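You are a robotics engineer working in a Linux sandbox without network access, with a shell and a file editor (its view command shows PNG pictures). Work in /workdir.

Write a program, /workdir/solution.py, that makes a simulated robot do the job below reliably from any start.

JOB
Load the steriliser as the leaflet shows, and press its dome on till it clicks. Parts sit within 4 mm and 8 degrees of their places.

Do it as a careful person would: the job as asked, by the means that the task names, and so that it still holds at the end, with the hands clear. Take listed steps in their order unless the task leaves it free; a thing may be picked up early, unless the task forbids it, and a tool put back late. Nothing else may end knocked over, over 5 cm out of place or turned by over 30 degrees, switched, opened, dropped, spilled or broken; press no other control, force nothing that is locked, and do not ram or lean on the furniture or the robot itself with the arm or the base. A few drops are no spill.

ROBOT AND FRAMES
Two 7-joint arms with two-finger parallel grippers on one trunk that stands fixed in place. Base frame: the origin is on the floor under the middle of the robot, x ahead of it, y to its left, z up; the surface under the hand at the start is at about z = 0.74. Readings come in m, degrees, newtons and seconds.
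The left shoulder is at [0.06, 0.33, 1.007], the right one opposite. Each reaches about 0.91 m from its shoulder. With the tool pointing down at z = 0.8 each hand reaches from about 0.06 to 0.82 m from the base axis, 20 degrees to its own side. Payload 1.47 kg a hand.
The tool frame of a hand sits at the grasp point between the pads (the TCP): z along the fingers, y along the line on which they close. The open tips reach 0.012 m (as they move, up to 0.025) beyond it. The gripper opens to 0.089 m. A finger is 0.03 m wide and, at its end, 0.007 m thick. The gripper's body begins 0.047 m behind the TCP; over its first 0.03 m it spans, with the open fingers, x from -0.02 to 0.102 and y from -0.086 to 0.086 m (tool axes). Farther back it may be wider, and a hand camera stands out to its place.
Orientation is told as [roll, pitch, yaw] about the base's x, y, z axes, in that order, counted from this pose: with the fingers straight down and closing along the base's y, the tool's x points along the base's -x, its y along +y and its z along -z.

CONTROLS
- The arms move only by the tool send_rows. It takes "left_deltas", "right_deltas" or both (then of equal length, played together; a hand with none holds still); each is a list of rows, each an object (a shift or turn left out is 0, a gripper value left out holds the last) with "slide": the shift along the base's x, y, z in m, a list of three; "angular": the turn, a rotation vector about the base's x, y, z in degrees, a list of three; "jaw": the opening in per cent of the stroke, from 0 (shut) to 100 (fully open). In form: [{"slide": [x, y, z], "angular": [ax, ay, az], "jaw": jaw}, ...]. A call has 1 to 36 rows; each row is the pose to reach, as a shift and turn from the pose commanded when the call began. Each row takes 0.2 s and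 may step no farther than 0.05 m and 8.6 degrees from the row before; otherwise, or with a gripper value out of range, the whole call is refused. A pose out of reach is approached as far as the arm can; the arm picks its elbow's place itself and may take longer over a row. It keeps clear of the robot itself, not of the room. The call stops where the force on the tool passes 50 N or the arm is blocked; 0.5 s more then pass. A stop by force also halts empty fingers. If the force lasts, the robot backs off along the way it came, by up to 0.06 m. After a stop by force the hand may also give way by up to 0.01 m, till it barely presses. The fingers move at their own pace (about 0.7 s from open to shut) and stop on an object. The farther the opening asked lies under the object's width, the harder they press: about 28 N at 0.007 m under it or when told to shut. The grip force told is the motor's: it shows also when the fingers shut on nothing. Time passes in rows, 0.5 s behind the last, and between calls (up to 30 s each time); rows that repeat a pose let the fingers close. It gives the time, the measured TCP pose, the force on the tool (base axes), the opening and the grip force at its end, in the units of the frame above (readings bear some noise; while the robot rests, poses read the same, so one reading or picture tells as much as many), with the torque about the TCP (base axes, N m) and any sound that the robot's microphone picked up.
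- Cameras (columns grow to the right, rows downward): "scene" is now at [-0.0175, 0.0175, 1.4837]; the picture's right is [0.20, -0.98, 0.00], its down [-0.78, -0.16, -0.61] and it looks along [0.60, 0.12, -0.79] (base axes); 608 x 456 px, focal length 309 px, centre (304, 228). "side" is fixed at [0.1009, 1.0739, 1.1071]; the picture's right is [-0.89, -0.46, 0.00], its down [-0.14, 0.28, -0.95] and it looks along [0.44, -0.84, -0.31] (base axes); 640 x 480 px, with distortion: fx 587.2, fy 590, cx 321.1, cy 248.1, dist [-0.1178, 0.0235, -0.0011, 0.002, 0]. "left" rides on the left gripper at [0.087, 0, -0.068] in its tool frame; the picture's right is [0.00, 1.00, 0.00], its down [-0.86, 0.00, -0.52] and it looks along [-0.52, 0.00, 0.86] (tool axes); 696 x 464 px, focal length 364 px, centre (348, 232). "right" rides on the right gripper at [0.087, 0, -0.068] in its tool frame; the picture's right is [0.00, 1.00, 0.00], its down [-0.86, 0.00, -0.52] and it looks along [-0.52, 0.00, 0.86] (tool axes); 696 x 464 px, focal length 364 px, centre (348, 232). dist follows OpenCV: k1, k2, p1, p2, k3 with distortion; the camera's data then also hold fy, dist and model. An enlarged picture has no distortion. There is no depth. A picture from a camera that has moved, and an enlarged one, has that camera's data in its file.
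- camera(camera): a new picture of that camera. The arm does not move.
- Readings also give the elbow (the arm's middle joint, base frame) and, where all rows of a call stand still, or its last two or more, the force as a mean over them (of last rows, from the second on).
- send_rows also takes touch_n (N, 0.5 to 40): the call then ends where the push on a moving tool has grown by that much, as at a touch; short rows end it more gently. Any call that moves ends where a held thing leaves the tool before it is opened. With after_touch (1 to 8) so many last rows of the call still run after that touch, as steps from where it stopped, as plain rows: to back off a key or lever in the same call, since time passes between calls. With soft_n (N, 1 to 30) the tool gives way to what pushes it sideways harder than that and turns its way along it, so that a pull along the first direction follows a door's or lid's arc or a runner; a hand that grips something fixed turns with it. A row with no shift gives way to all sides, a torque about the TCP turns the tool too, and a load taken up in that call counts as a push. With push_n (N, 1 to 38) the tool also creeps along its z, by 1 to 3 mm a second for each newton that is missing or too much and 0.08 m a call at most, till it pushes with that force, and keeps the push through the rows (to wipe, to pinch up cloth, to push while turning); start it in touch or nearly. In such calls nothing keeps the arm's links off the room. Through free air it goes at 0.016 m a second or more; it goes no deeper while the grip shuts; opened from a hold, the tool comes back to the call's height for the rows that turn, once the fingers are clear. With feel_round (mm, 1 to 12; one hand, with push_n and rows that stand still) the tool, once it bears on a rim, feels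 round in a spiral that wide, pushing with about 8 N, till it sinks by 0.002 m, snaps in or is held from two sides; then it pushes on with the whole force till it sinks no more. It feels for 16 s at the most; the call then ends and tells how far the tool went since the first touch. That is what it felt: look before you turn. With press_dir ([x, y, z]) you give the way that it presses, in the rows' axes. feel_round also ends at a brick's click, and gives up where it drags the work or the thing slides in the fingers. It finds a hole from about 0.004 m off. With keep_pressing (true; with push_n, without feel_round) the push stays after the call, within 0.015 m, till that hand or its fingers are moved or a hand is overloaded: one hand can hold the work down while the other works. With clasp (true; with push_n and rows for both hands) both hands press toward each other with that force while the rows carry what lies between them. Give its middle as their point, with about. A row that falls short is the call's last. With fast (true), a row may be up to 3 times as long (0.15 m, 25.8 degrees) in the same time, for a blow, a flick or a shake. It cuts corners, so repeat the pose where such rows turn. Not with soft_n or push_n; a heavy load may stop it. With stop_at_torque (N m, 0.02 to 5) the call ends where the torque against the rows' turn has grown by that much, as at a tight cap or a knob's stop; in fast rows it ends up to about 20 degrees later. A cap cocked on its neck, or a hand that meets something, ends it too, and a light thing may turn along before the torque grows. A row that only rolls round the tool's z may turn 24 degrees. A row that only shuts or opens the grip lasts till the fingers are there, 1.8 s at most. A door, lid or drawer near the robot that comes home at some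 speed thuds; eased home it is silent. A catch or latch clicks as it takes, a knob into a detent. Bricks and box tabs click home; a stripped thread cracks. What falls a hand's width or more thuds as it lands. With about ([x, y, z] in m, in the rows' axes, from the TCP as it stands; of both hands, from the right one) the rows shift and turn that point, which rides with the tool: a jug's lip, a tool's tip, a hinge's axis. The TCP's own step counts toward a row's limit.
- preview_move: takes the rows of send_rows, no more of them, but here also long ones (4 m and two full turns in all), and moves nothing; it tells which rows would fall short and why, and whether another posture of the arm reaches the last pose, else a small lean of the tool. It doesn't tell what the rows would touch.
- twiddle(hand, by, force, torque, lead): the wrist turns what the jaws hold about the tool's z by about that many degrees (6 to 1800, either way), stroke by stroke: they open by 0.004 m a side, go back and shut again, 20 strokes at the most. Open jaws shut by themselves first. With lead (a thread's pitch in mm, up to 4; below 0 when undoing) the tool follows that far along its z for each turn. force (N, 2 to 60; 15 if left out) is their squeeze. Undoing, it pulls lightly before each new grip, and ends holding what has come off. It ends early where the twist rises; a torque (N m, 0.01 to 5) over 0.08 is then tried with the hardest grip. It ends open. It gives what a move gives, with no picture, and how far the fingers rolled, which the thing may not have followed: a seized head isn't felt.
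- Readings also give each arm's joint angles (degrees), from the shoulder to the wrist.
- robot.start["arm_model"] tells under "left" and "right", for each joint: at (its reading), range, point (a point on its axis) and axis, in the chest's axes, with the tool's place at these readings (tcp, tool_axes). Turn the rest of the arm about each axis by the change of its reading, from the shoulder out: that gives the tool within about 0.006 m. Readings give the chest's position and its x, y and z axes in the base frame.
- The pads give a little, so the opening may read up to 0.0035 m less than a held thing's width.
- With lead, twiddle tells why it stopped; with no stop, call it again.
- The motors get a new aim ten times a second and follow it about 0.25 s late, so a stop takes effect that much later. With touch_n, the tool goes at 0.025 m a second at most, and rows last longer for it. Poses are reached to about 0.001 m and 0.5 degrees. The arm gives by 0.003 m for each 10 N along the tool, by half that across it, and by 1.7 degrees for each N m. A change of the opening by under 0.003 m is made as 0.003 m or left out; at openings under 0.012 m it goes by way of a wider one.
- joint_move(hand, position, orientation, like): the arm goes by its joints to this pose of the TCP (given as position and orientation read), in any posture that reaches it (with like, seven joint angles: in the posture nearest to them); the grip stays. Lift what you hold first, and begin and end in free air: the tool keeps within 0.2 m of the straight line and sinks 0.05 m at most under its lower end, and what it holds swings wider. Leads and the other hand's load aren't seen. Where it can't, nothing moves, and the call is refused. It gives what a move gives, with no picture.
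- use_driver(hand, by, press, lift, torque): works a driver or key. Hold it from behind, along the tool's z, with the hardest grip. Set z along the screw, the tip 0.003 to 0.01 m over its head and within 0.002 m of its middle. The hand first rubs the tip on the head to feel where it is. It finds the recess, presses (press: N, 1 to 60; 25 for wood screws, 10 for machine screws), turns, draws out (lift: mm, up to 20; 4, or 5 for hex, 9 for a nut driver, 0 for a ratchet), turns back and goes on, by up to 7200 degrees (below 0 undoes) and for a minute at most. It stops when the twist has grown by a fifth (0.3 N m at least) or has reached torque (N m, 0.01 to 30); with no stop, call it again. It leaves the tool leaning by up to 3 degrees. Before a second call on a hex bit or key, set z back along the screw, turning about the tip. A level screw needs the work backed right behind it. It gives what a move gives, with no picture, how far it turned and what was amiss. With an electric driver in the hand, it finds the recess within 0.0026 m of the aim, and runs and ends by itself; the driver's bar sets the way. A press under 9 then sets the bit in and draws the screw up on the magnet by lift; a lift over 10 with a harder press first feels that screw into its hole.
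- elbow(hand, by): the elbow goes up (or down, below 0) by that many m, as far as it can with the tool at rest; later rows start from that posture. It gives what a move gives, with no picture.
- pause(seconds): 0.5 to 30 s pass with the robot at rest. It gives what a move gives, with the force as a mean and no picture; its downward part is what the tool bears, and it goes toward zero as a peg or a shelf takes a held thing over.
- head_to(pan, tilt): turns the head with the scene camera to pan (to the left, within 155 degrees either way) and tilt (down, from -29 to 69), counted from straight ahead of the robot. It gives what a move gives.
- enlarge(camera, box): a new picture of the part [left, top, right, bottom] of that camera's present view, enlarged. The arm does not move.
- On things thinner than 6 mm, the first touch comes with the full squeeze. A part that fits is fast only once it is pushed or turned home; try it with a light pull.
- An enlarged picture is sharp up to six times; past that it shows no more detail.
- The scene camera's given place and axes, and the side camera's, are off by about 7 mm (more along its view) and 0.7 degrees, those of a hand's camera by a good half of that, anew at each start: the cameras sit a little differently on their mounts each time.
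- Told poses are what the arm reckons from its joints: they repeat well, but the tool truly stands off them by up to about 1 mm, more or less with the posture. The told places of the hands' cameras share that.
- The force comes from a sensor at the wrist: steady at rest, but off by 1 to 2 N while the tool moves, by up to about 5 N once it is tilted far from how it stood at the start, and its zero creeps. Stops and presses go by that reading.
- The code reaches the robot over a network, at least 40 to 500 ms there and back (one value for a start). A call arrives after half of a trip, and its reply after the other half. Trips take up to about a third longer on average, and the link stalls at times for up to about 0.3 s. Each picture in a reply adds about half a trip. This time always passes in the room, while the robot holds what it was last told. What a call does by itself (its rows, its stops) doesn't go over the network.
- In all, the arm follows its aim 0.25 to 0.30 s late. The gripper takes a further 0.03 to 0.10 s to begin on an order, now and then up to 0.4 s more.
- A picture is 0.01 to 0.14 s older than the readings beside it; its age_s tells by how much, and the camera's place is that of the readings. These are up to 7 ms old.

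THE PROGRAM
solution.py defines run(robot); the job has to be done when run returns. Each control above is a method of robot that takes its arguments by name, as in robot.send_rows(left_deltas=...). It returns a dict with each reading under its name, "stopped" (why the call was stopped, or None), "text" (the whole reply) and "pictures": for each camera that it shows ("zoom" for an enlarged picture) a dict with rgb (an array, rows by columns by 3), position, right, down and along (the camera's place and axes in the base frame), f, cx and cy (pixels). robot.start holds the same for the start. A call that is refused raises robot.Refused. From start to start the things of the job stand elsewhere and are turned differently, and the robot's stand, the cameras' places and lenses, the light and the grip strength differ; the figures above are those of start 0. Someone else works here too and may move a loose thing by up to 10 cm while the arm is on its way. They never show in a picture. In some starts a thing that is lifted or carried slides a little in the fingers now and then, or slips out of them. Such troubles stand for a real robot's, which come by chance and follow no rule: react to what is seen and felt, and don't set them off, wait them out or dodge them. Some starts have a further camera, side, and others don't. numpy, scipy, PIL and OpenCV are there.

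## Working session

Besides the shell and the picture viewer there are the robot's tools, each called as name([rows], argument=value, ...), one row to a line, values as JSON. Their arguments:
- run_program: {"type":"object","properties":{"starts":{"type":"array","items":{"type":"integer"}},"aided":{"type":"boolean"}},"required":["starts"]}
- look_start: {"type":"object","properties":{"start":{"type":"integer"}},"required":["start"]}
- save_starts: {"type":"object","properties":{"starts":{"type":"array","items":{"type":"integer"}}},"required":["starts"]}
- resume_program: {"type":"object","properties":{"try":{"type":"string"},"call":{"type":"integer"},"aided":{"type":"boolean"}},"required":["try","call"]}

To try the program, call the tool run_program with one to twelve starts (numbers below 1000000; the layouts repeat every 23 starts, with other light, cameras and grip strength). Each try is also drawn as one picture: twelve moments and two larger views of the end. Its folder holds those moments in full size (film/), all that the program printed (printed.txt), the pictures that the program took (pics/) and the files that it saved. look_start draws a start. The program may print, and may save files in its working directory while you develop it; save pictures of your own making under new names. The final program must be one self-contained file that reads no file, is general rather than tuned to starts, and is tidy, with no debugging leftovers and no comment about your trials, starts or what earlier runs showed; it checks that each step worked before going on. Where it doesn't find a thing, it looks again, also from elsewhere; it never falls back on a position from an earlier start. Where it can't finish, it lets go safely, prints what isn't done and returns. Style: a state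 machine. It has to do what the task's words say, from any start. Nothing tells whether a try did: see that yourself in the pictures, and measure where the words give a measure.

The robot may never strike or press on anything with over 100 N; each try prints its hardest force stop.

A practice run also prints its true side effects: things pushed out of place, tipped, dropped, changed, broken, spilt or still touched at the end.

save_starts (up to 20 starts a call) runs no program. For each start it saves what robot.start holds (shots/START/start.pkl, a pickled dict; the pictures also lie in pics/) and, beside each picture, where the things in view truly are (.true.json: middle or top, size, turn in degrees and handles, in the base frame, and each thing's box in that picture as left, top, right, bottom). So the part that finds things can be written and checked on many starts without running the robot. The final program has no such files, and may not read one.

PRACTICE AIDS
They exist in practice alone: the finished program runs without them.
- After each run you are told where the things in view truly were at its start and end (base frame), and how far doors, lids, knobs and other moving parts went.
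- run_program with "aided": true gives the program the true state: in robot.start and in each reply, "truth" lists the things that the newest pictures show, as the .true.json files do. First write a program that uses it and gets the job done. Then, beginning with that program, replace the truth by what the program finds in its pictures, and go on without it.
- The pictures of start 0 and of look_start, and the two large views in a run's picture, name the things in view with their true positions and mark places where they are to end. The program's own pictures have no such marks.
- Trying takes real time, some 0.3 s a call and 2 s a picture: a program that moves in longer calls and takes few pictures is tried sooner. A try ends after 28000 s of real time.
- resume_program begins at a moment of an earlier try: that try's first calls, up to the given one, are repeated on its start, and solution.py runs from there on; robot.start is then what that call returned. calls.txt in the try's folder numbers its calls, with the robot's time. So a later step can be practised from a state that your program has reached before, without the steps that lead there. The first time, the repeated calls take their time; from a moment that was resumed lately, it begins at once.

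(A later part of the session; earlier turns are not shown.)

```bash
cd /workdir && cat src/20_shapes.py src/25_gripper.py
```

```text
# ---------------------------------------------------------------- shapes of the things

# A collar's lining shows purple through its open end, and is too dark to tell through the hole in its top.
PURPLE, PINK, AMBER, GREEN, WHITE, CLEAR, LINING, NOTHING = range(8)


class Lathe:
    """A body of revolution about its z axis, from runs of (colour, radius, height, radius, height, ...) in mm.

    A glassy one is known by its clear outline and the rim of its mouth as well as by its colours.
    A sheer one shows its colours through its own clear wall.
    """
    CELL = 0.5 * MM
    BORDER = 0.05

    def __init__(self, *runs, glassy=False, sheer=False):
        corners, colours = [], []
        for colour, *values in runs:
            for corner in zip(values[::2], values[1::2]):
                corners.append(corner)
                colours.append(colour)
        self.outline = np.array(corners, float) * MM
        self.colours, self.glassy, self.sheer = np.array(colours[1:]), glassy, sheer
        self.radius, self.height = self.outline.max(axis=0)
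        self.size = np.hypot(self.radius, self.height / 2)
        self.middle = self.height / 2 * UP

    @cached_property
    def skin(self):
        return self.surface(1.8 * MM)

    @cached_property
    def field(self):
        r, z = np.meshgrid(np.arange(0, self.radius + self.BORDER, self.CELL),
                           np.arange(-self.BORDER, self.height + self.BORDER, self.CELL), indexing="ij")
        distance, inside = np.full(r.shape, np.inf), np.zeros(r.shape, bool)
        for (r0, z0), (r1, z1) in zip(self.outline[:-1], self.outline[1:]):
            t = np.clip(((r - r0) * (r1 - r0) + (z - z0) * (z1 - z0)) / ((r1 - r0) ** 2 + (z1 - z0) ** 2), 0, 1)
            distance = np.minimum(distance, np.hypot(r - r0 - t * (r1 - r0), z - z0 - t * (z1 - z0)))
            if z0 != z1:
                inside ^= ((z0 > z) != (z1 > z)) & (r < r0 + (z - z0) * (r1 - r0) / (z1 - z0))
        return np.where(inside, -distance, distance).astype(np.float32)

    def distance(self, points):
        """Signed distance from the surface; no more than BORDER is told."""
        r = np.rint(np.hypot(points[..., 0], points[..., 1]) / self.CELL).astype(int)
        z = np.rint((points[..., 2] + self.BORDER) / self.CELL).astype(int)
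        return self.field[np.minimum(r, self.field.shape[0] - 1), np.clip(z, 0, self.field.shape[1] - 1)]

    def cast(self, eye, rays):
        """The colour that each ray from the eye meets first, and how far along the ray."""
        (r0, z0), (r1, z1) = self.outline[:-1].T, self.outline[1:].T
        rise = np.where(z1 == z0, 1e-6, z1 - z0)
        slope = (r1 - r0) / rise
        radius, growth = r0 + slope * (eye[2] - z0), slope * rays[:, 2:]
        a = dot(rays[:, :2], rays[:, :2])[:, None] - growth ** 2
        b = (rays[:, :2] @ eye[:2])[:, None] - radius * growth
        c = eye[:2] @ eye[:2] - radius ** 2
        with np.errstate(invalid="ignore", divide="ignore"):
            root = np.sqrt(b * b - a * c)
            t = np.stack([(-b - root) / a, (-b + root) / a])
            share = (eye[2] + t * rays[:, 2:] - z0) / rise
            t = np.where((share >= 0) & (share <= 1) & (t > 0), t, np.inf).min(axis=0)
        if self.sheer:
            t[:, self.colours == CLEAR] = np.inf
        nearest = t.min(axis=1)
        colours = np.where(self.colours == LINING, PURPLE if eye[2] < 0 else CLEAR, self.colours)
        return np.where(np.isfinite(nearest), colours[t.argmin(axis=1)], NOTHING), nearest

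    def edges(self, eye):
        """Points on the borders of the coloured areas seen from the eye, their outward normals and colours."""
        points, tangents = [], []
        for r, z in self.outline[self.outline[:, 0] > 0]:
            around = np.linspace(0, 2 * np.pi, int(np.clip(r / MM * 3, 16, 90)), endpoint=False)
            points.append(r * heading(around) + z * UP)
            tangents.append(heading(around + np.pi / 2))
        for (r0, z0), (r1, z1) in zip(self.outline[:-1], self.outline[1:]):
            if abs(z1 - z0) < 3 * MM:
                continue
            cosine = (r0 + (r1 - r0) / (z1 - z0) * (eye[2] - z0)) / max(np.hypot(*eye[:2]), 1e-9)
            if abs(cosine) < 1:
                for side in heading(bearing(eye) + np.arccos(cosine) * np.array([-1, 1])):
                    low, high = r0 * side + z0 * UP, r1 * side + z1 * UP
                    line = np.linspace(low, high, int(abs(z1 - z0) / (2.5 * MM)) + 2)[1:-1]
                    points.append(line)
                    tangents.append(np.broadcast_to(high - low, line.shape))
        points = np.concatenate(points)
        normals = unit(np.cross(points - eye, np.concatenate(tangents)))
        ahead, behind = (self.cast(eye, points + side * 0.1 * MM * normals - eye)[0] for side in (1, -1))
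        colours = np.minimum(ahead, behind)
        keep = (ahead != behind) & (colours <= WHITE)
        clear = self.glassy & (((ahead == NOTHING) != (behind == NOTHING)) | (points[:, 2] == 0))
        normals[ahead < behind] *= -1
        return (np.concatenate([points[keep], points[clear]]), np.concatenate([normals[keep], normals[clear]]),
                np.concatenate([colours[keep], np.full(clear.sum(), CLEAR)]))

    def hides(self, eye, points):
        """Which of the points lie behind the body, seen from the eye."""
        return self.cast(eye, points - eye)[1] < 0.995

    def surface(self, spacing):
        """Points spread over the surface."""
        rings = []
        for a, b in zip(self.outline[:-1], self.outline[1:]):
            for r, z in np.linspace(a, b, int(np.linalg.norm(b - a) / spacing) + 1, endpoint=False):
                around = np.linspace(0, 2 * np.pi, int(2 * np.pi * r / spacing) + 4, endpoint=False)
                rings.append(r * heading(around) + z * UP)
        return np.concatenate(rings)

    def resting(self, spot, axis):
        """The pose with that axis in which the body touches the table, its middle over the spot."""
        return Pose.along(spot - self.middle[2] * axis * [1, 1, 0] - self.lowest(axis) * UP, axis)

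    def lowest(self, axis):
        """Height of the lowest point over the body's origin when its axis points that way."""
        level = np.hypot(axis[..., 0], axis[..., 1])[..., None]
        return np.min(self.outline[:, 1] * axis[..., 2:] - self.outline[:, 0] * level, axis=-1)


class Block:
    """A box between two corners, in mm."""

    def __init__(self, low, high):
        self.low, self.high = np.array(low, float) * MM, np.array(high, float) * MM
        self.middle, self.half = (self.low + self.high) / 2, (self.high - self.low) / 2
        self.size = np.linalg.norm(self.half)

    @cached_property
    def skin(self):
        return self.surface(2.5 * MM)

    def distance(self, points):
        beyond = np.abs(points - self.middle) - self.half
        return np.linalg.norm(np.maximum(beyond, 0), axis=-1) + np.minimum(beyond.max(axis=-1), 0)

    def surface(self, spacing):
        ticks = [np.linspace(a, b, int(np.ceil((b - a) / spacing)) + 1) for a, b in zip(self.low, self.high)]
        points = grid(*ticks)
        return points[self.distance(points) > -1e-6]

    def hides(self, eye, points):
        """Which of the points lie behind the box, seen from the eye."""
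        with np.errstate(divide="ignore", invalid="ignore"):
            ends = (np.stack([self.low, self.high])[:, None] - eye) / (points - eye)
        enter, leave = ends.min(axis=0).max(axis=-1), ends.max(axis=0).min(axis=-1)
        return (enter < leave) & (enter < 1) & (leave > 0)


COLLAR = Lathe((PURPLE, 17.5, 0, 21, 0, 21, 18, 19.8, 19.5, 12.3, 19.5), (LINING, 12.3, 16.5, 17.5, 16.5, 17.5, 0))
TEAT = Lathe((AMBER, 0, 0, 17.5, 0, 17.5, 2, 12.7, 2.2, 12.7, 15.5, 5.2, 26, 5.2, 30, 5.7, 34, 3.8, 37.2, 0, 38))
SOOTHER = Lathe((AMBER, 0, 0, 4, 0, 6.7, 8, 5, 18, 5, 24), (PINK, 12, 24, 20, 27, 20, 29, 18, 30.3, 9.3, 31),
                (WHITE, 9.3, 42, 7, 45, 0, 45))
BOTTLE = Lathe((CLEAR, 0, 0, 16.5, 0, 16.5, 12, 24.5, 22, 24.5, 27), (PURPLE, 24.5, 41.5), (CLEAR, 24.5, 92.5),
               (PURPLE, 24.5, 107), (CLEAR, 23.5, 110, 20, 112, 0, 112), glassy=True)
DOME_RUNS = ((CLEAR, 0, 125, 80, 122, 96, 112, 101, 100, 108.5, 0), (GREEN, 111.5, 0, 111.5, 11),
             (CLEAR, 110, 11.5, 103, 100, 98, 114, 81, 124.5, 14, 128), (GREEN, 14, 141, 18, 143, 18, 155, 15, 158, 0, 158))
DOME = Lathe(*DOME_RUNS)
RACK = Lathe((GREEN, 0, 0, 103, 0, 103, 4, 9, 4, 9, 63, 12, 66, 12, 76, 10, 78, 0, 78))
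BASE = Lathe((CLEAR, 0, 0, 104, 0, 116, 26, 117, 42), (WHITE, 115, 42, 112.5, 30, 107, 30, 104, 19, 97, 19, 90, 3, 0, 3))
CONE_PEG = Lathe((GREEN, 0, 0, 13.2, 0, 13.2, 17, 6, 34, 0, 34))
STEP_PEG = Lathe((GREEN, 0, 0, 11.2, 0, 11.2, 21.5, 8.3, 24.5, 8.3, 31, 4, 37.5, 0, 37.5))
TUBE = Lathe((GREEN, 8, 0, 12, 0, 12, 34.5, 10, 34.5, 8, 31.5, 8, 0))
BOARD_PEG = Lathe((WHITE, 0, 0, 13.2, 0, 13.2, 40, 0, 40))

STATIONS = [CONE_PEG, STEP_PEG, CONE_PEG, STEP_PEG, CONE_PEG, TUBE, STEP_PEG, TUBE]
STATION_SPOTS = 70 * MM * heading(np.radians(45) * np.arange(8))
RACK_HOLES = np.concatenate([r * MM * heading(np.radians(22.5 + 45 * np.arange(8))) for r in (30, 42, 92)]) + 4 * MM * UP
RACK_LEDGE, DOME_LEDGE = 18 * MM, 30.5 * MM
CARD_SLOPE = np.radians(53.5)
CARD = Pose(np.zeros(3), turn([0, np.pi / 2 - CARD_SLOPE, 0]))


@dataclass(frozen=True)
class Grip:
    """A round stretch of a part that the pads can take, in mm."""
    radius: float
    low: float
    high: float
    soft: bool = False

    @property
    def width(self):
        return 2 * self.radius * MM

    @property
    def middle(self):
        return (self.low + self.high) / 2 * MM * UP

    @property
    def squeezed(self):
        """The opening to ask for."""
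        return self.width - (4.5 if self.soft else 8) * MM


@dataclass(frozen=True, eq=False)
class Pinch:
    """A rough hold on whatever of a part comes between the pads, good only for fishing it out of a tight spot."""
    width: float
    middle: np.ndarray
    soft = False
    squeezed = 1.5 * MM


@dataclass(frozen=True, eq=False)
class Kind:
    """A sort of thing.

    grips: where it may be taken; spare grips serve only to shift it on the table.
    rests: tilts (degrees) at which it may be let go on the table, each with the tilt it settles at.
    pivot: the height (mm) about which it looks much the same upside down.
    least_share: the share of its marks that pictures must bear out for it to count as seen.
    lead: how far (mm) over its seat it is guided so well that it may be let go.
    """
    name: str
    count: int
    shape: object
    fittings: tuple = ()
    grips: tuple = ()
    spare_grips: tuple = ()
    rests: tuple = ((0, 0),)
    pivot: float = None
    least_share: float = 0.45
    lead: float = 5.5


def fittings_at(shapes, spots):
    return tuple((shape, Pose.flat(*spot)) for shape, spot in zip(shapes, spots))


collar_kind = Kind("collar", 3, COLLAR, grips=(Grip(21, 0, 18),),
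                   rests=((0, 0), (20, 0), (36, 0), (90, 90), (102, 90)), pivot=9.75)
teat_kind = Kind("teat", 3, TEAT, grips=(Grip(12.7, 2.5, 15.5, soft=True),), rests=((0, 0), (22, 0), (38, 0), (108, 108)))
soother_kind = Kind("soother", 2, SOOTHER, grips=(Grip(9.3, 31, 42), Grip(20, 26, 30)),
                    rests=((59, 59), (72, 59), (129, 129), (115, 129)), pivot=28, lead=10)
bottle_kind = Kind("bottle", 3, BOTTLE, grips=(Grip(24.5, 72, 107),), spare_grips=(Grip(24.5, 27, 62), Grip(16.5, 0, 12)),
                   rests=((0, 0), (90, 90)), pivot=67, least_share=0.35, lead=12)
dome_kind = Kind("dome", 1, DOME, grips=(Grip(18, 143, 155),), least_share=0.3, lead=10)
held_dome_kind = replace(dome_kind, shape=Lathe(*DOME_RUNS, sheer=True), least_share=0.38)
rack_kind = Kind("rack", 1, RACK, fittings_at(STATIONS, STATION_SPOTS), (Grip(12, 66, 76),), least_share=0.25, lead=10)
base_kind = Kind("base", 1, BASE, least_share=0.25)
board_kind = Kind("board", 1, Block((-32, -195, 0), (32, 195, 9.5)),
                  fittings_at([BOARD_PEG] * 5, [(0, y * MM, 0) for y in (-166, -83, 0, 83, 166)]))
leaflet_kind = Kind("leaflet", 1, Block((0, -210, 0), (190, 210, 5)), ((Block((0, -210, 0), (5, 210, 330)), CARD),))

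# The leaflet's steps in their order; for the small parts, the pegs they go on and their height (mm) over the rack's foot.
STEPS = [rack_kind, collar_kind, teat_kind, soother_kind, bottle_kind, dome_kind]
PLACES = {collar_kind: (STEP_PEG, 4), teat_kind: (STEP_PEG, 23.5), soother_kind: (TUBE, 10.5), bottle_kind: (CONE_PEG, 4)}


@dataclass(eq=False)
class Thing:
    kind: Kind
    pose: Pose
    squash: np.ndarray = field(default_factory=lambda: np.eye(3))

    @property
    def middle(self):
        return self.pose.apply(self.kind.shape.middle)

    def lookalikes(self):
        """A copy of this thing, and one turned end for end if it could be mistaken for that."""
        poses = [self.pose]
        if self.kind.pivot:
            across = Pose.along(UP, self.pose.axis).R[:, 1]
            poses.append(self.pose.turned(np.pi * across, self.pose.apply(self.kind.pivot * MM * UP)))
        return [Thing(self.kind, pose) for pose in poses]

    def bodies(self):
        return [(self.kind.shape, self.pose)] + [(shape, self.pose * pose) for shape, pose in self.kind.fittings]

    def hides(self, eye, points):
        """Which of the points lie behind this thing, seen from the eye."""
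        behind, rays = np.zeros(len(points), bool), unit(points - eye)
        for shape, pose in self.bodies():
            near = np.linalg.norm(np.cross(pose.apply(shape.middle) - eye, rays), axis=1) < shape.size
            if near.any():
                behind[near] |= shape.hides(pose.local(eye), pose.local(points[near]))
        return behind
# ---------------------------------------------------------------- shape of the gripper

STROKE = 88.7 * MM
PAD_LENGTH, PAD_HALF = 40 * MM, 15.5 * MM
CAMERA_SPOT = np.array([0.087, 0.0, -0.068])
CAMERA_VIEW = np.array([-0.5176, 0.0, 0.8556])


def fingertip(width):
    """How far the tips stand beyond the tool's origin at this opening: each finger swings on a 55 mm link."""
    return np.sqrt((55 * MM) ** 2 - (width / 2 - 8.9 * MM) ** 2) - 30.04 * MM


def finger_blocks(width):
    """Pad, finger back, knuckle and outer link of both fingers, in tool axes."""
    y, z = width / 2 / MM, fingertip(width) / MM
    blocks = []
    for half, near, far, back, front in ((15.5, 0, 7, 40, 0), (8, 7, 13.5, 40, 8.5), (14, 0, 20, 70, 39),
                                         (7, 15, 33, 80, 48), (7, 30, 50 - y / 7, 92, 60)):
        blocks.append(Block((-half, y + near, z - back), (half, y + far, z - front)))
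        blocks.append(Block((-half, -y - far, z - back), (half, -y - near, z - front)))
    return blocks


HAND_BLOCKS = [Block((-24, -51, -95), (24, 51, -47)), Block((-36, -48, -165), (36, 48, -95)),
               Block((-62, -18, -128), (-30, 18, -79)), Block((72, -16, -102), (109, 16, -64)),
               Block((30, -7, -130), (80, 7, -92))]


@cache
def gripper_points(width, closed):
    """Points all over the gripper at that opening, and on the tips as far out as they swing in closing."""
    fingers = finger_blocks(width)
    points = [block.surface(6 * MM) for block in fingers[:4]] + [block.surface(11 * MM) for block in fingers[4:]]
    tips = np.concatenate(points[:4])
    tips = tips[tips[:, 2] > fingertip(width) - 9 * MM] + (fingertip(closed) - fingertip(width)) * UP
    return np.concatenate([tips] + points + [block.surface(16 * MM) for block in HAND_BLOCKS])
```

```bash
cd /workdir && cat src/10_geometry.py src/40_arm.py; cat tmp/dev.py tmp/drop.py
```

```text
"""Load a bottle steriliser as its leaflet shows and press the dome home.

The hand cameras find every thing by fitting its shape to coloured edges. A planner picks the hand,
the grasp and the tool poses that are in reach and clear of the other things; a part that cannot go
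to its place in one move is first set down on the table, nearer or more upright. Each part is
measured again in the fingers before it is put in, and checked in its place afterwards.
"""
from contextlib import suppress
from dataclasses import dataclass, field, replace
from enum import Enum, auto
from functools import cache, cached_property
from itertools import product

import cv2
import numpy as np
from scipy.spatial.transform import Rotation, Slerp

MM = 0.001
DEGREE = np.pi / 180
TABLE = 0.74
UP = np.array([0.0, 0.0, 1.0])


# ---------------------------------------------------------------- geometry

def unit(v):
    return v / np.maximum(np.linalg.norm(v, axis=-1, keepdims=True), 1e-12)


def dot(a, b):
    return np.sum(a * b, axis=-1)


def turn(vector):
    return Rotation.from_rotvec(vector).as_matrix()


def heading(angle):
    return np.stack([np.cos(angle), np.sin(angle), np.zeros_like(angle, dtype=float)], axis=-1)


def bearing(v):
    return np.arctan2(v[..., 1], v[..., 0])


def wrap(angle):
    return (angle + np.pi) % (2 * np.pi) - np.pi


def angle_between(a, b):
    return np.degrees(np.arccos(np.clip(dot(unit(a), unit(b)), -1, 1)))


def swing(a, b):
    """The shortest rotation vector that takes direction a to direction b."""
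    normal = np.cross(a, b)
    size = np.linalg.norm(normal)
    return normal / size * np.arctan2(size, a @ b) if size > 1e-9 else np.array([np.pi * (a @ b < 0), 0, 0])


def grid(xs, ys, zs):
    return np.stack(np.meshgrid(xs, ys, zs), axis=-1).reshape(-1, 3)


def directions(tilts, count):
    """Axes at these angles (degrees) from the vertical, spread round it."""
    axes = []
    for tilt in np.radians(tilts):
        around = np.linspace(0, 2 * np.pi, count if np.sin(tilt) > 0.01 else 1, endpoint=False)
        axes.append(np.sin(tilt) * heading(around) + np.cos(tilt) * UP)
    return np.concatenate(axes)


@dataclass(frozen=True, eq=False)
class Pose:
    """A place and its axes, or an array of them."""
    p: np.ndarray
    R: np.ndarray

    @staticmethod
    def along(p, axis):
        """With z along the axis and y level."""
        R = Rotation.from_euler("ZY", [bearing(axis), angle_between(axis, UP) * DEGREE]).as_matrix()
        return Pose(np.asarray(p, float), R)

    @staticmethod
    def flat(x, y, z, yaw=0.0):
        return Pose(np.array([x, y, z], float), turn(yaw * UP))

    @property
    def axis(self):
        return self.R[..., 2]

    @property
    def tilt(self):
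        return angle_between(self.axis, UP)

    def __getitem__(self, which):
        return Pose(self.p[which], self.R[which])

    def __mul__(self, other):
        return Pose(self.p + (self.R @ other.p[..., None])[..., 0], self.R @ other.R)

    def inverse(self):
        R = np.swapaxes(self.R, -1, -2)
        return Pose(-(R @ self.p[..., None])[..., 0], R)

    def apply(self, points):
        return points @ np.swapaxes(self.R, -1, -2) + (self.p if self.p.ndim == 1 else self.p[..., None, :])

    def local(self, points):
        return (points - self.p) @ self.R

    def moved(self, shift):
        return Pose(self.p + shift, self.R)

    def turned(self, vector, centre):
        R = turn(vector)
        return Pose(centre + R @ (self.p - centre), R @ self.R)

    def angle_to(self, other):
        return np.degrees(Rotation.from_matrix(other.R @ np.swapaxes(self.R, -1, -2)).magnitude())


def attitude(azimuth, roll, lean):
    """Tool axes with the camera on the side of the azimuth and the fingers leaning that way from straight down."""
    angles = np.stack(np.broadcast_arrays(azimuth, roll, -lean), axis=-1)
    return Rotation.from_euler("ZXY", angles).as_matrix() @ np.diag([1.0, -1.0, -1.0])


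def attitude_angles(R):
    """Azimuth, roll and lean of tool axes."""
    return bearing(R[..., 1]) + np.pi / 2, -np.arcsin(np.clip(R[..., 2, 1], -1, 1)), np.arctan2(R[..., 2, 0], -R[..., 2, 2])
# ---------------------------------------------------------------- room to move

class Terrain:
    """Heights of the things over the table, widened by several margins. What is above it can go straight up or down."""
    CORNER, SIZE = np.array([0.15, -0.78]), np.array([1150, 1680])
    MARGINS = (1, 2, 3, 5, 8, 15)
    LEVEL = 0.1 * MM

    def __init__(self, things, floor=TABLE):
        heights = np.full(self.SIZE, floor / self.LEVEL, np.int16)
        for thing in things:
            for shape, pose in thing.bodies():
                points = pose.apply(shape.skin)
                np.maximum.at(heights.ravel(), self.cells(points), (points[:, 2] / self.LEVEL).astype(np.int16))
        heights = cv2.morphologyEx(heights, cv2.MORPH_CLOSE, np.ones((3, 3), np.uint8))
        self.maps = {}
        for margin, growth in zip(self.MARGINS, np.diff(self.MARGINS, prepend=0)):
            heights = cv2.dilate(heights, cv2.getStructuringElement(cv2.MORPH_ELLIPSE, (2 * growth + 1,) * 2))
            self.maps[margin] = heights.ravel()

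    def cells(self, points):
        rows, columns = (np.clip(((points[..., k] - self.CORNER[k]) / MM).astype(int), 0, self.SIZE[k] - 1) for k in (0, 1))
        return rows * self.SIZE[1] + columns

    def gap(self, points, margin=15, cells=None):
        """How far each set of points is above what lies within the margin (mm) of it."""
        heights = self.maps[margin][self.cells(points) if cells is None else cells]
        return np.min(points[..., 2] - self.LEVEL * heights, axis=-1)

    def clearance(self, points):
        """The room (mm) round each set of points; room below counts for more than room to the side."""
        cells = self.cells(points)
        return np.max([np.minimum(margin, 1.6 / MM * self.gap(points, margin, cells)) for margin in self.MARGINS[:-1]], axis=0)

    def room_at(self, spots):
        """How far these spots on the table are from the nearest thing."""
        clear = (self.LEVEL * self.maps[1] < TABLE + MM).reshape(self.SIZE)
        return MM * cv2.distanceTransform(clear.astype(np.uint8), cv2.DIST_L2, 5).ravel()[self.cells(spots)]


# ---------------------------------------------------------------- the arms

class Interrupted(Exception):
    """A move did not end as planned."""


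class Refusal(Interrupted):
    """The robot would not begin a move."""


def about_y(angle):
    return turn(angle[..., None] * [0.0, 1.0, 0.0])


def about_z(angle):
    return turn(angle[..., None] * UP)


class Arm:
    """One arm. Its joints turn in turn about z and y; the left arm's readings count the turns about z backwards."""
    UPPER_ARM, FOREARM, HAND = np.array([[0.0525, 0, 0.293], [-0.0775, 0, 0.3425], [-0.076, 0, 0.247]])
    SPAN = 0.637
    BALL = directions([90, 115, 145, 180], 10)
    FLIP = np.diag([-1.0, 1, -1])

    def __init__(self, robot, side):
        self.robot, self.side = robot, side
        sign = 1 if side == "left" else -1
        self.senses = np.resize([-sign, 1], 7)
        self.shoulder = np.array([0.06, 0.33 * sign, 1.007])
        self.parking = Pose(np.array([0.33, 0.5 * sign, 1.1]), attitude(20 * DEGREE * sign, 0.0, 0.0))
        self.mount, self.clicks = Mount(), 0
        self.read(robot.start)

    def read(self, reply):
        R = Rotation.from_euler("xyz", reply[self.side + "_orientation"], degrees=True).as_matrix() @ self.FLIP
        self.tool = Pose(np.array(reply[self.side + "_position"], float), R)
        self.joints = self.senses * np.radians(reply[self.side + "_joint angles"])
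        self.width = reply[self.side + "_grip_width"]
        self.grip_force = reply[self.side + "_gripper_force"]
        self.force = np.array(reply[self.side + "_wrist_force"], float)
        sounds = [line for line in reply["text"].splitlines() if line.startswith("heard")]
        self.clicks += any("snap" in sound or "click" in sound for sound in sounds)

    def look(self):
        return View(self.robot.camera(camera=self.side)["pictures"][self.side], self.mount, self.tool, self.width)

    # What the arm can do.

    def links(self, joints):
        """The poses of the forearm (at the wrist) and of the tool, for an array of postures."""
        q = joints.T
        upper = about_z(q[0]) @ about_y(q[1]) @ about_z(q[2])
        lower = upper @ about_y(q[3])
        forearm = Pose(self.shoulder + upper @ self.UPPER_ARM + lower @ self.FOREARM, lower @ about_z(q[4]))
        hand = forearm.R @ about_y(q[5])
        return forearm, Pose(forearm.p + hand @ self.HAND, hand @ about_z(q[6] + np.pi))

    def postures(self, tools, lift=0.0, step=10, near=None):
        """For an array of tool poses, the least strained postures with the elbow up, and their strains.

        Each turn of the last joint fixes the wrist and so the forearm; the right turn sets the wrist's hinge square to it.
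        """
        last = np.radians(np.arange(-160, 161, step))
        x, y, z = (tools.R[:, None, :, k] for k in range(3))
        cosine, sine = np.cos(last)[:, None], np.sin(last)[:, None]
        offset, hinge = cosine * x - sine * y, -sine * x - cosine * y
        wrist = tools.p[:, None] - self.HAND[2] * z + self.HAND[0] * offset - self.shoulder
        level, height = np.hypot(wrist[..., 0], wrist[..., 1]), wrist[..., 2]
        (a, a_angle), (b, b_angle) = ((np.linalg.norm(v), np.arctan2(v[0], v[2])) for v in (self.UPPER_ARM, self.FOREARM))
        bend = np.arccos(np.clip((level ** 2 + height ** 2 - a * a - b * b) / (2 * a * b), -1, 1))
        first = bearing(wrist)
        second = np.arctan2(level, height) - np.arctan2(b * np.sin(bend), a + b * np.cos(bend)) - a_angle
        fourth = bend + a_angle - b_angle
        outward, pitch = heading(first), (second + fourth)[..., None]
        forearm, under = np.sin(pitch) * outward + np.cos(pitch) * UP, np.cos(pitch) * outward - np.sin(pitch) * UP
        fifth = np.arctan2(-dot(hinge, under), dot(hinge, np.cross(UP, outward)))
        sixth = np.arctan2(dot(forearm, offset), dot(forearm, z))
        joints = np.stack(np.broadcast_arrays(first, second, 0.0, fourth, fifth, sixth, last), axis=-1)
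        askew = np.maximum(np.abs(dot(forearm, hinge)) / DEGREE - 0.65 * step, 0)
        span = np.hypot(level, np.maximum(np.abs(height), height + lift))
        strain = ((last / (150 * DEGREE)) ** 2 + (fifth / (90 * DEGREE)) ** 2 + (np.maximum(span - 0.56, 0) / 0.07) ** 2
                  + (np.maximum(30 * DEGREE - sixth, 0) / (30 * DEGREE)) ** 2 + askew ** 2)
        strain[(askew > 4) | (span > self.SPAN) | (level < 0.2) | (wrist[..., 0] < 0.12) | (fourth > 165 * DEGREE)
               | (np.abs(fifth) > 140 * DEGREE) | (sixth < -70 * DEGREE) | (sixth > 160 * DEGREE)] += 1000
        best = np.argmin(strain + (0 if near is None else 4 * np.sum((joints - near) ** 2, axis=-1)), axis=1)
        rows = np.arange(len(best))
        return joints[rows, best], np.where(strain[rows, best] < 1000, strain[rows, best], np.inf)

    def posture(self, tool, near=None):
        return self.postures(tool[None], step=1, near=near)[0][0]

    @staticmethod
    def poise(tools):
        """A merit for the attitude of each tool pose; minus infinity where it leans too far."""
        _, roll, lean = attitude_angles(tools.R)
        possible = (lean > -46 * DEGREE) & (lean < 64 * DEGREE) & (np.abs(roll) < 22 * DEGREE)
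        strain = (lean / np.where(lean > 0, 38 * DEGREE, 28 * DEGREE)) ** 2 + (roll / (12 * DEGREE)) ** 2
        return np.where(possible, -strain, -np.inf)

    def body(self, joints, points, tools=None):
        """Points on the gripper (given in tool axes), the wrist and the forearm, for an array of postures."""
        forearm, reached = self.links(joints)
        tools = tools or reached
        balls = [(tools.p - back * tools.axis, 0.052) for back in (0.19, 0.23, 0.27)]
        balls += [(forearm.p + side * width * forearm.R[..., 1] - back * forearm.axis, 0.05)
                  for back, width in ((0, 0.055), (0.07, 0.055), (0.14, 0.04), (0.21, 0.015)) for side in (-1, 0, 1)]
        return np.concatenate([tools.apply(points)] + [middle[:, None] + r * self.BALL for middle, r in balls], axis=1)

    # Moving.

    def command(self, control, **arguments):
        """Calls a control of the robot. Tells whether a touch ended the call; any other stop interrupts."""
        try:
            reply = control(**arguments)
        except self.robot.Refused as refusal:
            raise Refusal(str(refusal)) from None
        self.read(reply)
        if reply["stopped"] and "as much as was asked" not in reply["stopped"]:
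            raise Interrupted(reply["stopped"])
        return bool(reply["stopped"])

    def send(self, rows, **options):
        return self.command(self.robot.send_rows, **{self.side + "_deltas": rows}, **options)

    def follow(self, path, step=0.03, touch=None):
        """Goes from where the tool is along a path (an array of poses). Tells whether a touch ended the move."""
        start = self.tool
        poses = self.paced(Pose(np.concatenate([[start.p], path.p]), np.concatenate([[start.R], path.R])), step)
        while poses:
            part, poses = poses[:36], poses[36:]
            rows = [{"slide": (pose.p - start.p).tolist(),
                     "angular": Rotation.from_matrix(pose.R @ start.R.T).as_rotvec(degrees=True).tolist()} for pose in part]
            if self.send(rows, **({"touch_n": touch} if touch else {})):
                return True
            start = part[-1]
        return False

    @staticmethod
    def paced(path, step):
        """Poses along a path, no more than a step or six degrees apart."""
        effort = np.hypot(np.linalg.norm(np.diff(path.p, axis=0), axis=1) / step, path[:-1].angle_to(path[1:]) / 6.5)
        effort = np.concatenate([[0], np.cumsum(effort + 1e-6)])
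        marks = np.linspace(0, effort[-1], int(effort[-1]) + 2)[1:]
        places = np.column_stack([np.interp(marks, effort, column) for column in path.p.T])
        return [Pose(p, R) for p, R in zip(places, Slerp(effort, Rotation.from_matrix(path.R))(marks).as_matrix())]

    def glide(self, goal, step=0.02, touch=None):
        return self.follow(goal[None], step, touch)

    def settle(self, goal):
        """Makes up what the arm fell short of a goal."""
        for _ in range(3):
            miss, askew = np.linalg.norm(goal.p - self.tool.p), self.tool.angle_to(goal)
            if miss < 0.7 * MM and askew < 0.4:
                return
            self.glide(goal)
        if np.linalg.norm(goal.p - self.tool.p) > 2.5 * MM or self.tool.angle_to(goal) > 2:
            raise Interrupted("the arm does not reach its pose")

    def shaft(self, tool, joints, height):
        """Tool poses from this one straight up to the height, drawn in where the arm would not reach."""
        rises = np.linspace(0, max(height - tool.p[2], 0), 20)[:, None] * UP
        wrists = self.links(joints[None])[0].p - self.shoulder + rises
        span = max(self.SPAN, np.linalg.norm(wrists[0]))
        allowed = np.sqrt(span ** 2 - np.minimum(wrists[:, 2], 0.55) ** 2)
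        drawn = np.minimum(allowed / np.hypot(wrists[:, 0], wrists[:, 1]) - 1, 0)[:, None] * wrists * [1, 1, 0]
        return Pose(tool.p + rises + drawn, np.tile(tool.R, (20, 1, 1)))

    def swing_to(self, goal, joints):
        """Moves the joints evenly to that posture, in stretches short enough to keep near the planned way."""
        count = int(np.abs(joints - self.joints)[:6].max() / (60 * DEGREE)) + 1
        stops = np.linspace(self.joints, joints, count + 1)[1:]
        for tool, like in zip([*self.links(stops)[1][:-1], goal], stops):
            orientation = Rotation.from_matrix(tool.R @ self.FLIP).as_euler("xyz", degrees=True)
            try:
                self.command(self.robot.joint_move, hand=self.side, position=tool.p.tolist(),
                             orientation=orientation.tolist(), like=np.degrees(self.senses * like).tolist())
            except Refusal:
                way = self.links(np.linspace(self.joints, like, 20))[1]
                self.follow(way.moved(np.linspace(self.tool.p - way.p[0], tool.p - way.p[-1], 20)))

    def travel(self, goal, terrain, over=0.0, load=np.zeros((0, 3))):
        """Up, across the terrain and down to that far over the goal. The load is points on what the hand holds."""
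        points = np.concatenate([gripper_points(round(self.width, 3), round(self.width, 3)), load])
        final = self.posture(goal)
        goal = goal.moved(over * UP)
        final = self.posture(goal, near=final)
        for height in np.arange(min(self.tool.p[2], goal.p[2]), 1.3, 0.015):
            ascent, descent = self.shaft(self.tool, self.joints, height), self.shaft(goal, final, height)
            start = self.joints + self.posture(ascent[-1], self.joints) - self.posture(self.tool, self.joints)
            end = self.posture(descent[-1], near=final)
            if terrain.gap(self.body(np.linspace(start, end, 60), points)).min() > 0.02:
                break
        else:
            raise Interrupted("there is no clear way")
        if height > self.tool.p[2] + 3 * MM:
            self.follow(ascent)
        self.swing_to(descent[-1], end)
        if height > goal.p[2] + MM:
            self.follow(descent[::-1])
        if np.linalg.norm(goal.p - self.tool.p) > 4 * MM or self.tool.angle_to(goal) > 2:
            self.glide(goal)

    def holds(self, grip):
        return self.grip_force > (1.5 if grip.soft else 10) and self.width < grip.width + 3 * MM

    def set_jaw(self, width):
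        if abs(width - self.width) > MM or self.grip_force > 1:
            self.send([{"jaw": float(np.clip(100 * width / STROKE, 0, 100))}])

    def squeeze(self, grip):
        """Closes on the grip; on a soft one, which they may rebound from, waits till the fingers have come to rest."""
        with suppress(Interrupted):
            self.set_jaw(grip.squeezed)
        for _ in range(6 * grip.soft):
            self.wait()
            if self.grip_force < 5.5:
                break

    def wait(self):
        self.command(self.robot.pause, seconds=0.5)
# ---- development logging
import time as _time, traceback as _tb
_K={'bottle collar':collar_kind,'latex teat':teat_kind,'steriliser base':base_kind,'peg rack':rack_kind,'steriliser dome':dome_kind,'soother':soother_kind,'upturned bottle':bottle_kind,'draining board':board_kind,'leaflet':leaflet_kind}
_D=dict(truth=[],t=0,n=0,job=None,state='',told=set(),t0=_time.time(),quiet=0,sh=[])
class _Stop(BaseException): pass
def _f(v,k=1000): return '['+' '.join(f'{x*k:.1f}' for x in v)+']'
def _err(t):
    c=[x for x in _D['truth'] if _K.get(x['name']) is t.kind]
    if not c: return f'{t.kind.name} {t.middle.round(3)} T{t.pose.tilt:.0f}'
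    x=min(c,key=lambda x:np.linalg.norm(x['centre']-t.middle)); e=t.middle-x['centre']
    if t.kind in(board_kind,leaflet_kind): e[2]=0
    return f"{t.kind.name} e{_f(e)} T{t.pose.tilt:.0f}/{x['tilt']}"+(f" y{np.degrees(wrap(bearing(t.pose.R[:,0])-np.radians(x['yaw']))):.1f}" if t.kind is rack_kind else '')
def _changes(new):
    job=_D['job']
    if job.scene.table is None: return
    for x in new:
        k=_K.get(x['name']); key=(x['name'],tuple(np.round(x['centre'],2)))
        if k is None or k in FIXTURES or key in _D['told']: continue
        if job.move and job.move.held and k is job.move.part.kind and np.linalg.norm((job.move.arm.tool*job.move.held).apply(k.shape.middle)-x['centre'])<0.02: continue
        if min([np.linalg.norm(t.middle-x['centre']) for t in job.scene.all_of(k)]+[1])>0.006:
            _D['told'].add(key); print(f"    TRUTH#{_D['n']} {k.name} is at {x['centre']} T{x['tilt']}")
def _things(ts): return [(t.kind.name,t.pose.p,t.pose.R) for t in ts]
def _dump(x):
    import pickle
    with open('dump.pkl','ab') as f: pickle.dump(x,f)
class _Spy:
    def __init__(s,r): s.r=r; s.start=r.start; s.Refused=r.Refused
    def __getattr__(s,n):
        def call(**kw):
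            if _D['n']>1100 or _D['t']>2200 or _time.time()-_D['t0']>4000: raise _Stop()
            r=getattr(s.r,n)(**kw); _D['n']+=1; _D['t']=r.get('time_s',_D['t'])
            if r.get('pictures') and r.get('truth'):
                new=r['truth']; _changes(new)
                _D['truth']=new if _D['job'].scene.table is not None and _D['state'] not in('search','inspect') else new+[x for x in _D['truth'] if not any(x['name']==y['name'] and np.linalg.norm(np.subtract(x['centre'],y['centre']))<.02 for y in new)]
            if n=='camera':
                j=_D['job']; a=j.left if kw['camera']=='left' else j.right
                _dump(dict(n=_D['n'],state=_D['state'],side=a.side,tool=(a.tool.p,a.tool.R),width=a.width,error=a.mount.error,truth=r.get('truth'),things=_things(j.scene.things),
                           held=(j.move.part.kind.name,j.move.held.p,j.move.held.R,j.move.grip.width*500) if j.move and j.move.held else None))
            else:
                h=kw.get('hand') or ('left' if 'left_deltas' in kw else 'right' if 'right_deltas' in kw else _D['job'].arm.side); rows=kw.get(h+'_deltas',[{}])
                odd=[l for l in r['text'].split('\n') if l and not l.startswith(('time_s','left_','right_','chest','head pan','stops so','stopped','left joints allow','right joints allow'))]
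                if r['stopped'] or odd or ('jaw' in rows[0] and r[h+'_gripper_force']>1) or _D['state']=='press' and 'heard' in r['text']:
                    print(f"      #{_D['n']} {n[:5]} {h[0]} n{len(rows)} p{r[h+'_position']} w{r[h+'_grip_width']} g{r[h+'_gripper_force']} F{r[h+'_wrist_force']}",f"TOUCH M{r[h+'_wrist_torque']}" if 'as much as was asked' in (r['stopped'] or '') else r['stopped'] or '',*odd)
            return r
        return call
_adjust=adjust
def adjust(guesses,views,reaches=NEAR,others=(),unsure=(),by_holes=True):
    mounts=[m for m in unsure if isinstance(m,Mount)]
    before={t:Thing(t.kind,t.pose) for t in guesses}
    sh=_adjust(guesses,views,reaches,others,unsure,by_holes)
    if mounts: print('    mounts',[_f(np.r_[m.error[:3],m.error[3:]*0.0573]) for m in mounts])
    elif _D['quiet']==2: _D['sh']+=list(sh.values())
    elif _D['state'] not in('survey','calibrate'):
        for t in list(sh)[:1]:
            if not _D['quiet'] or sh[t]<t.kind.least_share*1.25: print(f"    fit#{_D['n']} {_err(t)} moved{_f(t.middle-before[t].middle)} {angle_between(t.pose.axis,before[t].pose.axis):.1f}deg s{'/'.join(f'{x:.2f}' for x in sh.values())}")
    return sh
def _hush(name):
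    f=getattr(Scene,name)
    def g(self,*a,**k):
        _D['quiet']=1; r=f(self,*a,**k); _D['quiet']=0; return r
    setattr(Scene,name,g)
_mh=Job.measure_held
def _m(self,view):
    _D['quiet']=2; m=self.move; h=m.held
    try: return _mh(self,view)
    finally:
        _D['quiet']=0; t=Thing(m.part.kind,view.tool*m.held); o=Thing(m.part.kind,view.tool*h)
        print(f"    held#{_D['n']} {_err(t)} moved{_f(t.middle-o.middle)} {angle_between(t.pose.axis,o.pose.axis):.1f}deg s{max(_D['sh']+[0]):.2f} n{len(_D['sh'])}"); _D['sh']=[]
Job.measure_held=_m
_hush('review'); _hush('inspect'); _hush('find_missing')
_lose=Scene.lose
def _l(self,t): print('    LOST',_err(t),t.middle.round(3)); _lose(self,t)
Scene.lose=_l
def _wrap(name):
    f=getattr(Job,name)
    def g(self):
        _D['state']=name; t0=_time.process_time(); had=list(self.scene.things); old=self.move
        if name not in('search','plan','grasp','carry','set_down','check') or (name=='search' and self.scene.missing()): print(f"{name.upper()} #{_D['n']} t{_D['t']:.0f}")
        if name=='plan': _dump(dict(n=_D['n'],state='plan',things=_things(self.scene.things),lost=_things(self.scene.lost),table=self.scene.table))
        r=f(self); sc=self.scene
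        if name=='calibrate': print('   ','; '.join(_err(t) for t in sc.things))
        if name in('survey','search') and (sc.missing() or name=='search' and had!=sc.things): print('    FOUND',[_err(t)+str(t.middle.round(3)) for t in sc.things if t not in had and name=='search'],'MISSING',[k.name for k in sc.missing()])
        if name=='inspect':
            print('    '+'; '.join(f"{t.kind.name} off{min(np.linalg.norm(t.middle-s.apply(t.kind.shape.middle)) for s in sc.seats(t.kind))*1000:.1f} T{t.pose.tilt:.0f}" for t in sc.things if sc.seats(t.kind) and np.linalg.norm((t.middle-sc.seats(t.kind)[0].p)[:2])<(.16 if t.kind in PLACES else .05) and t.middle[2]>.765 and (t.kind in PLACES)<=(np.linalg.norm((t.middle-sc.all_of(rack_kind)[0].middle)[:2])<.1)))
        if name=='plan' and self.move is not old:
            m=self.move; a=np.degrees(attitude_angles(m.pick.R))
            print(f"MOVE #{_D['n']} t{_D['t']:.0f} {m.arm.side} {m.part.kind.name} at {m.part.middle.round(3)} T{m.part.pose.tilt:.0f} -> {(m.goal or m.pick).p.round(3)} T{(m.goal or m.part.pose).tilt:.0f}{' RELAY' if m.rest else '' if m.goal else ' RELAY PINCH'} merit {m.merit:.1f} r{m.grip.width*500:.1f} open {m.opening*1000:.0f} att {a.round()} cpu{_time.process_time()-t0:.1f}")
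        return r
    setattr(Job,name,g)
for _s in State: _wrap(_s.name.lower())
def run(robot):
    job=_D['job']=Job(_Spy(robot))
    try: job.run()
    except _Stop: print('WATCHDOG')
    except Exception: print(_tb.format_exc())
    print('END',_D['n'],_D['t'],'cpu',round(_time.process_time()),'real',round(_time.time()-_D['t0']))
    print('\n'*3000)
# ---- test: lets parts fall over the rack
_rng=np.random.default_rng(); _left={collar_kind:[0,0,1],teat_kind:[0,1,1],soother_kind:[1,0,1],bottle_kind:[0,0,0]}
_sd=Job.set_down
def _drop(self):
    m=self.move; q=_left.get(m.part.kind)
    if not m.rest and q and q.pop(0):
        rack=self.scene.holder(m.part.kind); arm=m.arm
        arm.glide(arm.tool.moved(.035*UP))
        spot=rack.pose.p+_rng.uniform(.02,.075)*heading(_rng.uniform(0,6.28)); d=(spot-(arm.tool*m.held).p)*[1,1,0]
        try: arm.glide(arm.tool.moved(d)); arm.set_jaw(.06)
        except Interrupted: arm.set_jaw(.06)
        raise Interrupted('DROPPED')
    return _sd(self)
Job.set_down=_drop
_pl=Job.plan
def _plan(self):
    if not self.in_doubt and self.step is None and self.scene.undone()[0] is bottle_kind: return State.FINISH
    return _pl(self)
Job.plan=_plan
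```

```bash
cd /workdir && ls runs | tail -15; grep -v '^$' runs/033_start212/printed.txt | awk '/DROPPED/{c++} c>=2' | cut -c1-230 | head -50
```

```text
032_start209
032_start210
032_start80
033_start207
033_start211
033_start212
033_start213
033_start214
033_start215
033_start216
033_start217
033_start218
033_start219
033_start220
033_start221
set_down interrupted: DROPPED
RECOVER #211 t370
    LOST teat e[-84.9 -32.4 -42.0] T0/0 [0.661 0.165 0.759]
SEARCH #213 t372
    TRUTH#216 teat is at [0.62, 0.175, 0.773] T109
    fit#220 teat e[-1.0 -1.0 -38.5] T0/0 moved[0.0 0.0 0.0] 0.0deg s0.00
    fit#220 teat e[-1.0 -1.0 -38.5] T0/0 moved[0.0 0.0 0.0] 0.0deg s0.00
    fit#220 teat e[-1.0 -1.0 -38.5] T0/0 moved[0.0 0.0 0.0] 0.0deg s0.00
    fit#220 teat e[-3.1 31.3 28.2] T3/109 moved[0.5 2.3 -0.5] 2.8deg s0.03
    fit#220 teat e[-2.8 31.7 28.1] T0/109 moved[0.3 0.3 -0.1] 0.0deg s0.04
    fit#220 teat e[3.0 -0.3 2.1] T3/109 moved[2.7 -0.2 -3.0] 3.1deg s0.47
    fit#220 teat e[3.0 0.1 2.4] T0/109 moved[-0.0 0.4 0.3] 0.0deg s0.51
    FOUND ['teat e[-0.9 1.4 0.5] T110/109[0.619 0.176 0.774]'] MISSING []
MOVE #220 t383 left teat at [0.619 0.176 0.774] T110 -> [0.612 0.169 0.797] T110 RELAY PINCH merit -22.8 r22.0 open 49 att [264.  18.   0.] cpu0.9
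APPROACH #220 t383
    fit#223 teat e[-0.9 0.5 0.4] T109/109 moved[-0.0 -0.9 -0.1] 0.9deg s0.51
      #228 send_ l n1 p[0.6118, 0.168, 0.7977] w0.0279 g28.1 F[-0.3, 0.5, 1.8] 
SET_ASIDE #229 t401
    TRUTH#230 rack is at [0.677, 0.172, 0.855] T14
    TRUTH#230 collar is at [0.702, 0.106, 0.84] T14
    TRUTH#230 collar is at [0.622, 0.205, 0.814] T13
    TRUTH#230 collar is at [0.748, 0.193, 0.844] T14
    TRUTH#230 teat is at [0.74, 0.195, 0.872] T14
    held#230 teat e[3.8 2.8 8.3] T109/124 moved[0.0 0.0 0.0] 0.0deg s0.23 n15
    TRUTH#234 rack is at [0.534, 0.156, 0.825] T17
    TRUTH#234 collar is at [0.607, 0.153, 0.813] T19
    TRUTH#234 collar is at [0.484, 0.12, 0.786] T21
    TRUTH#234 collar is at [0.541, 0.228, 0.816] T17
    TRUTH#234 teat is at [0.532, 0.217, 0.846] T32
    held#234 teat e[-2.5 5.6 9.6] T108/127 moved[0.0 0.0 0.0] 0.0deg s0.19 n15
set_down interrupted: the arm does not reach its pose
RECOVER #237 t410
    TRUTH#240 rack is at [0.544, 0.156, 0.821] T1
    TRUTH#240 collar is at [0.613, 0.143, 0.797] T1
    TRUTH#240 collar is at [0.484, 0.115, 0.802] T27
    TRUTH#240 teat is at [0.512, 0.1, 0.81] T105
    TRUTH#240 collar is at [0.555, 0.224, 0.796] T1
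    TRUTH#240 teat is at [0.49, 0.143, 0.795] T110
    held#240 teat e[-1.6 15.5 16.2] T108/105 moved[0.0 0.0 0.0] 0.0deg s0.12 n15
    TRUTH#243 rack is at [0.53, 0.135, 0.82] T27
    TRUTH#243 collar is at [0.602, 0.131, 0.814] T27
    TRUTH#243 collar is at [0.483, 0.102, 0.771] T39
    TRUTH#243 teat is at [0.513, 0.091, 0.78] T106
    TRUTH#243 collar is at [0.54, 0.207, 0.822] T27
    TRUTH#243 teat is at [0.484, 0.133, 0.777] T135
    held#243 teat e[-3.1 13.7 15.9] T108/106 moved[0.0 0.0 0.0] 0.0deg s0.21 n15
      #247 send_ l n7 p[0.5122, 0.0981, 0.8217] w0.0017 g24.8 F[-1.6, 0.2, 4.3] TOUCH M[-0.02, -0.05, 0.0]
set_down interrupted: the part met something on the way down
RECOVER #247 t419
    TRUTH#250 rack is at [0.526, 0.133, 0.818] T10
```

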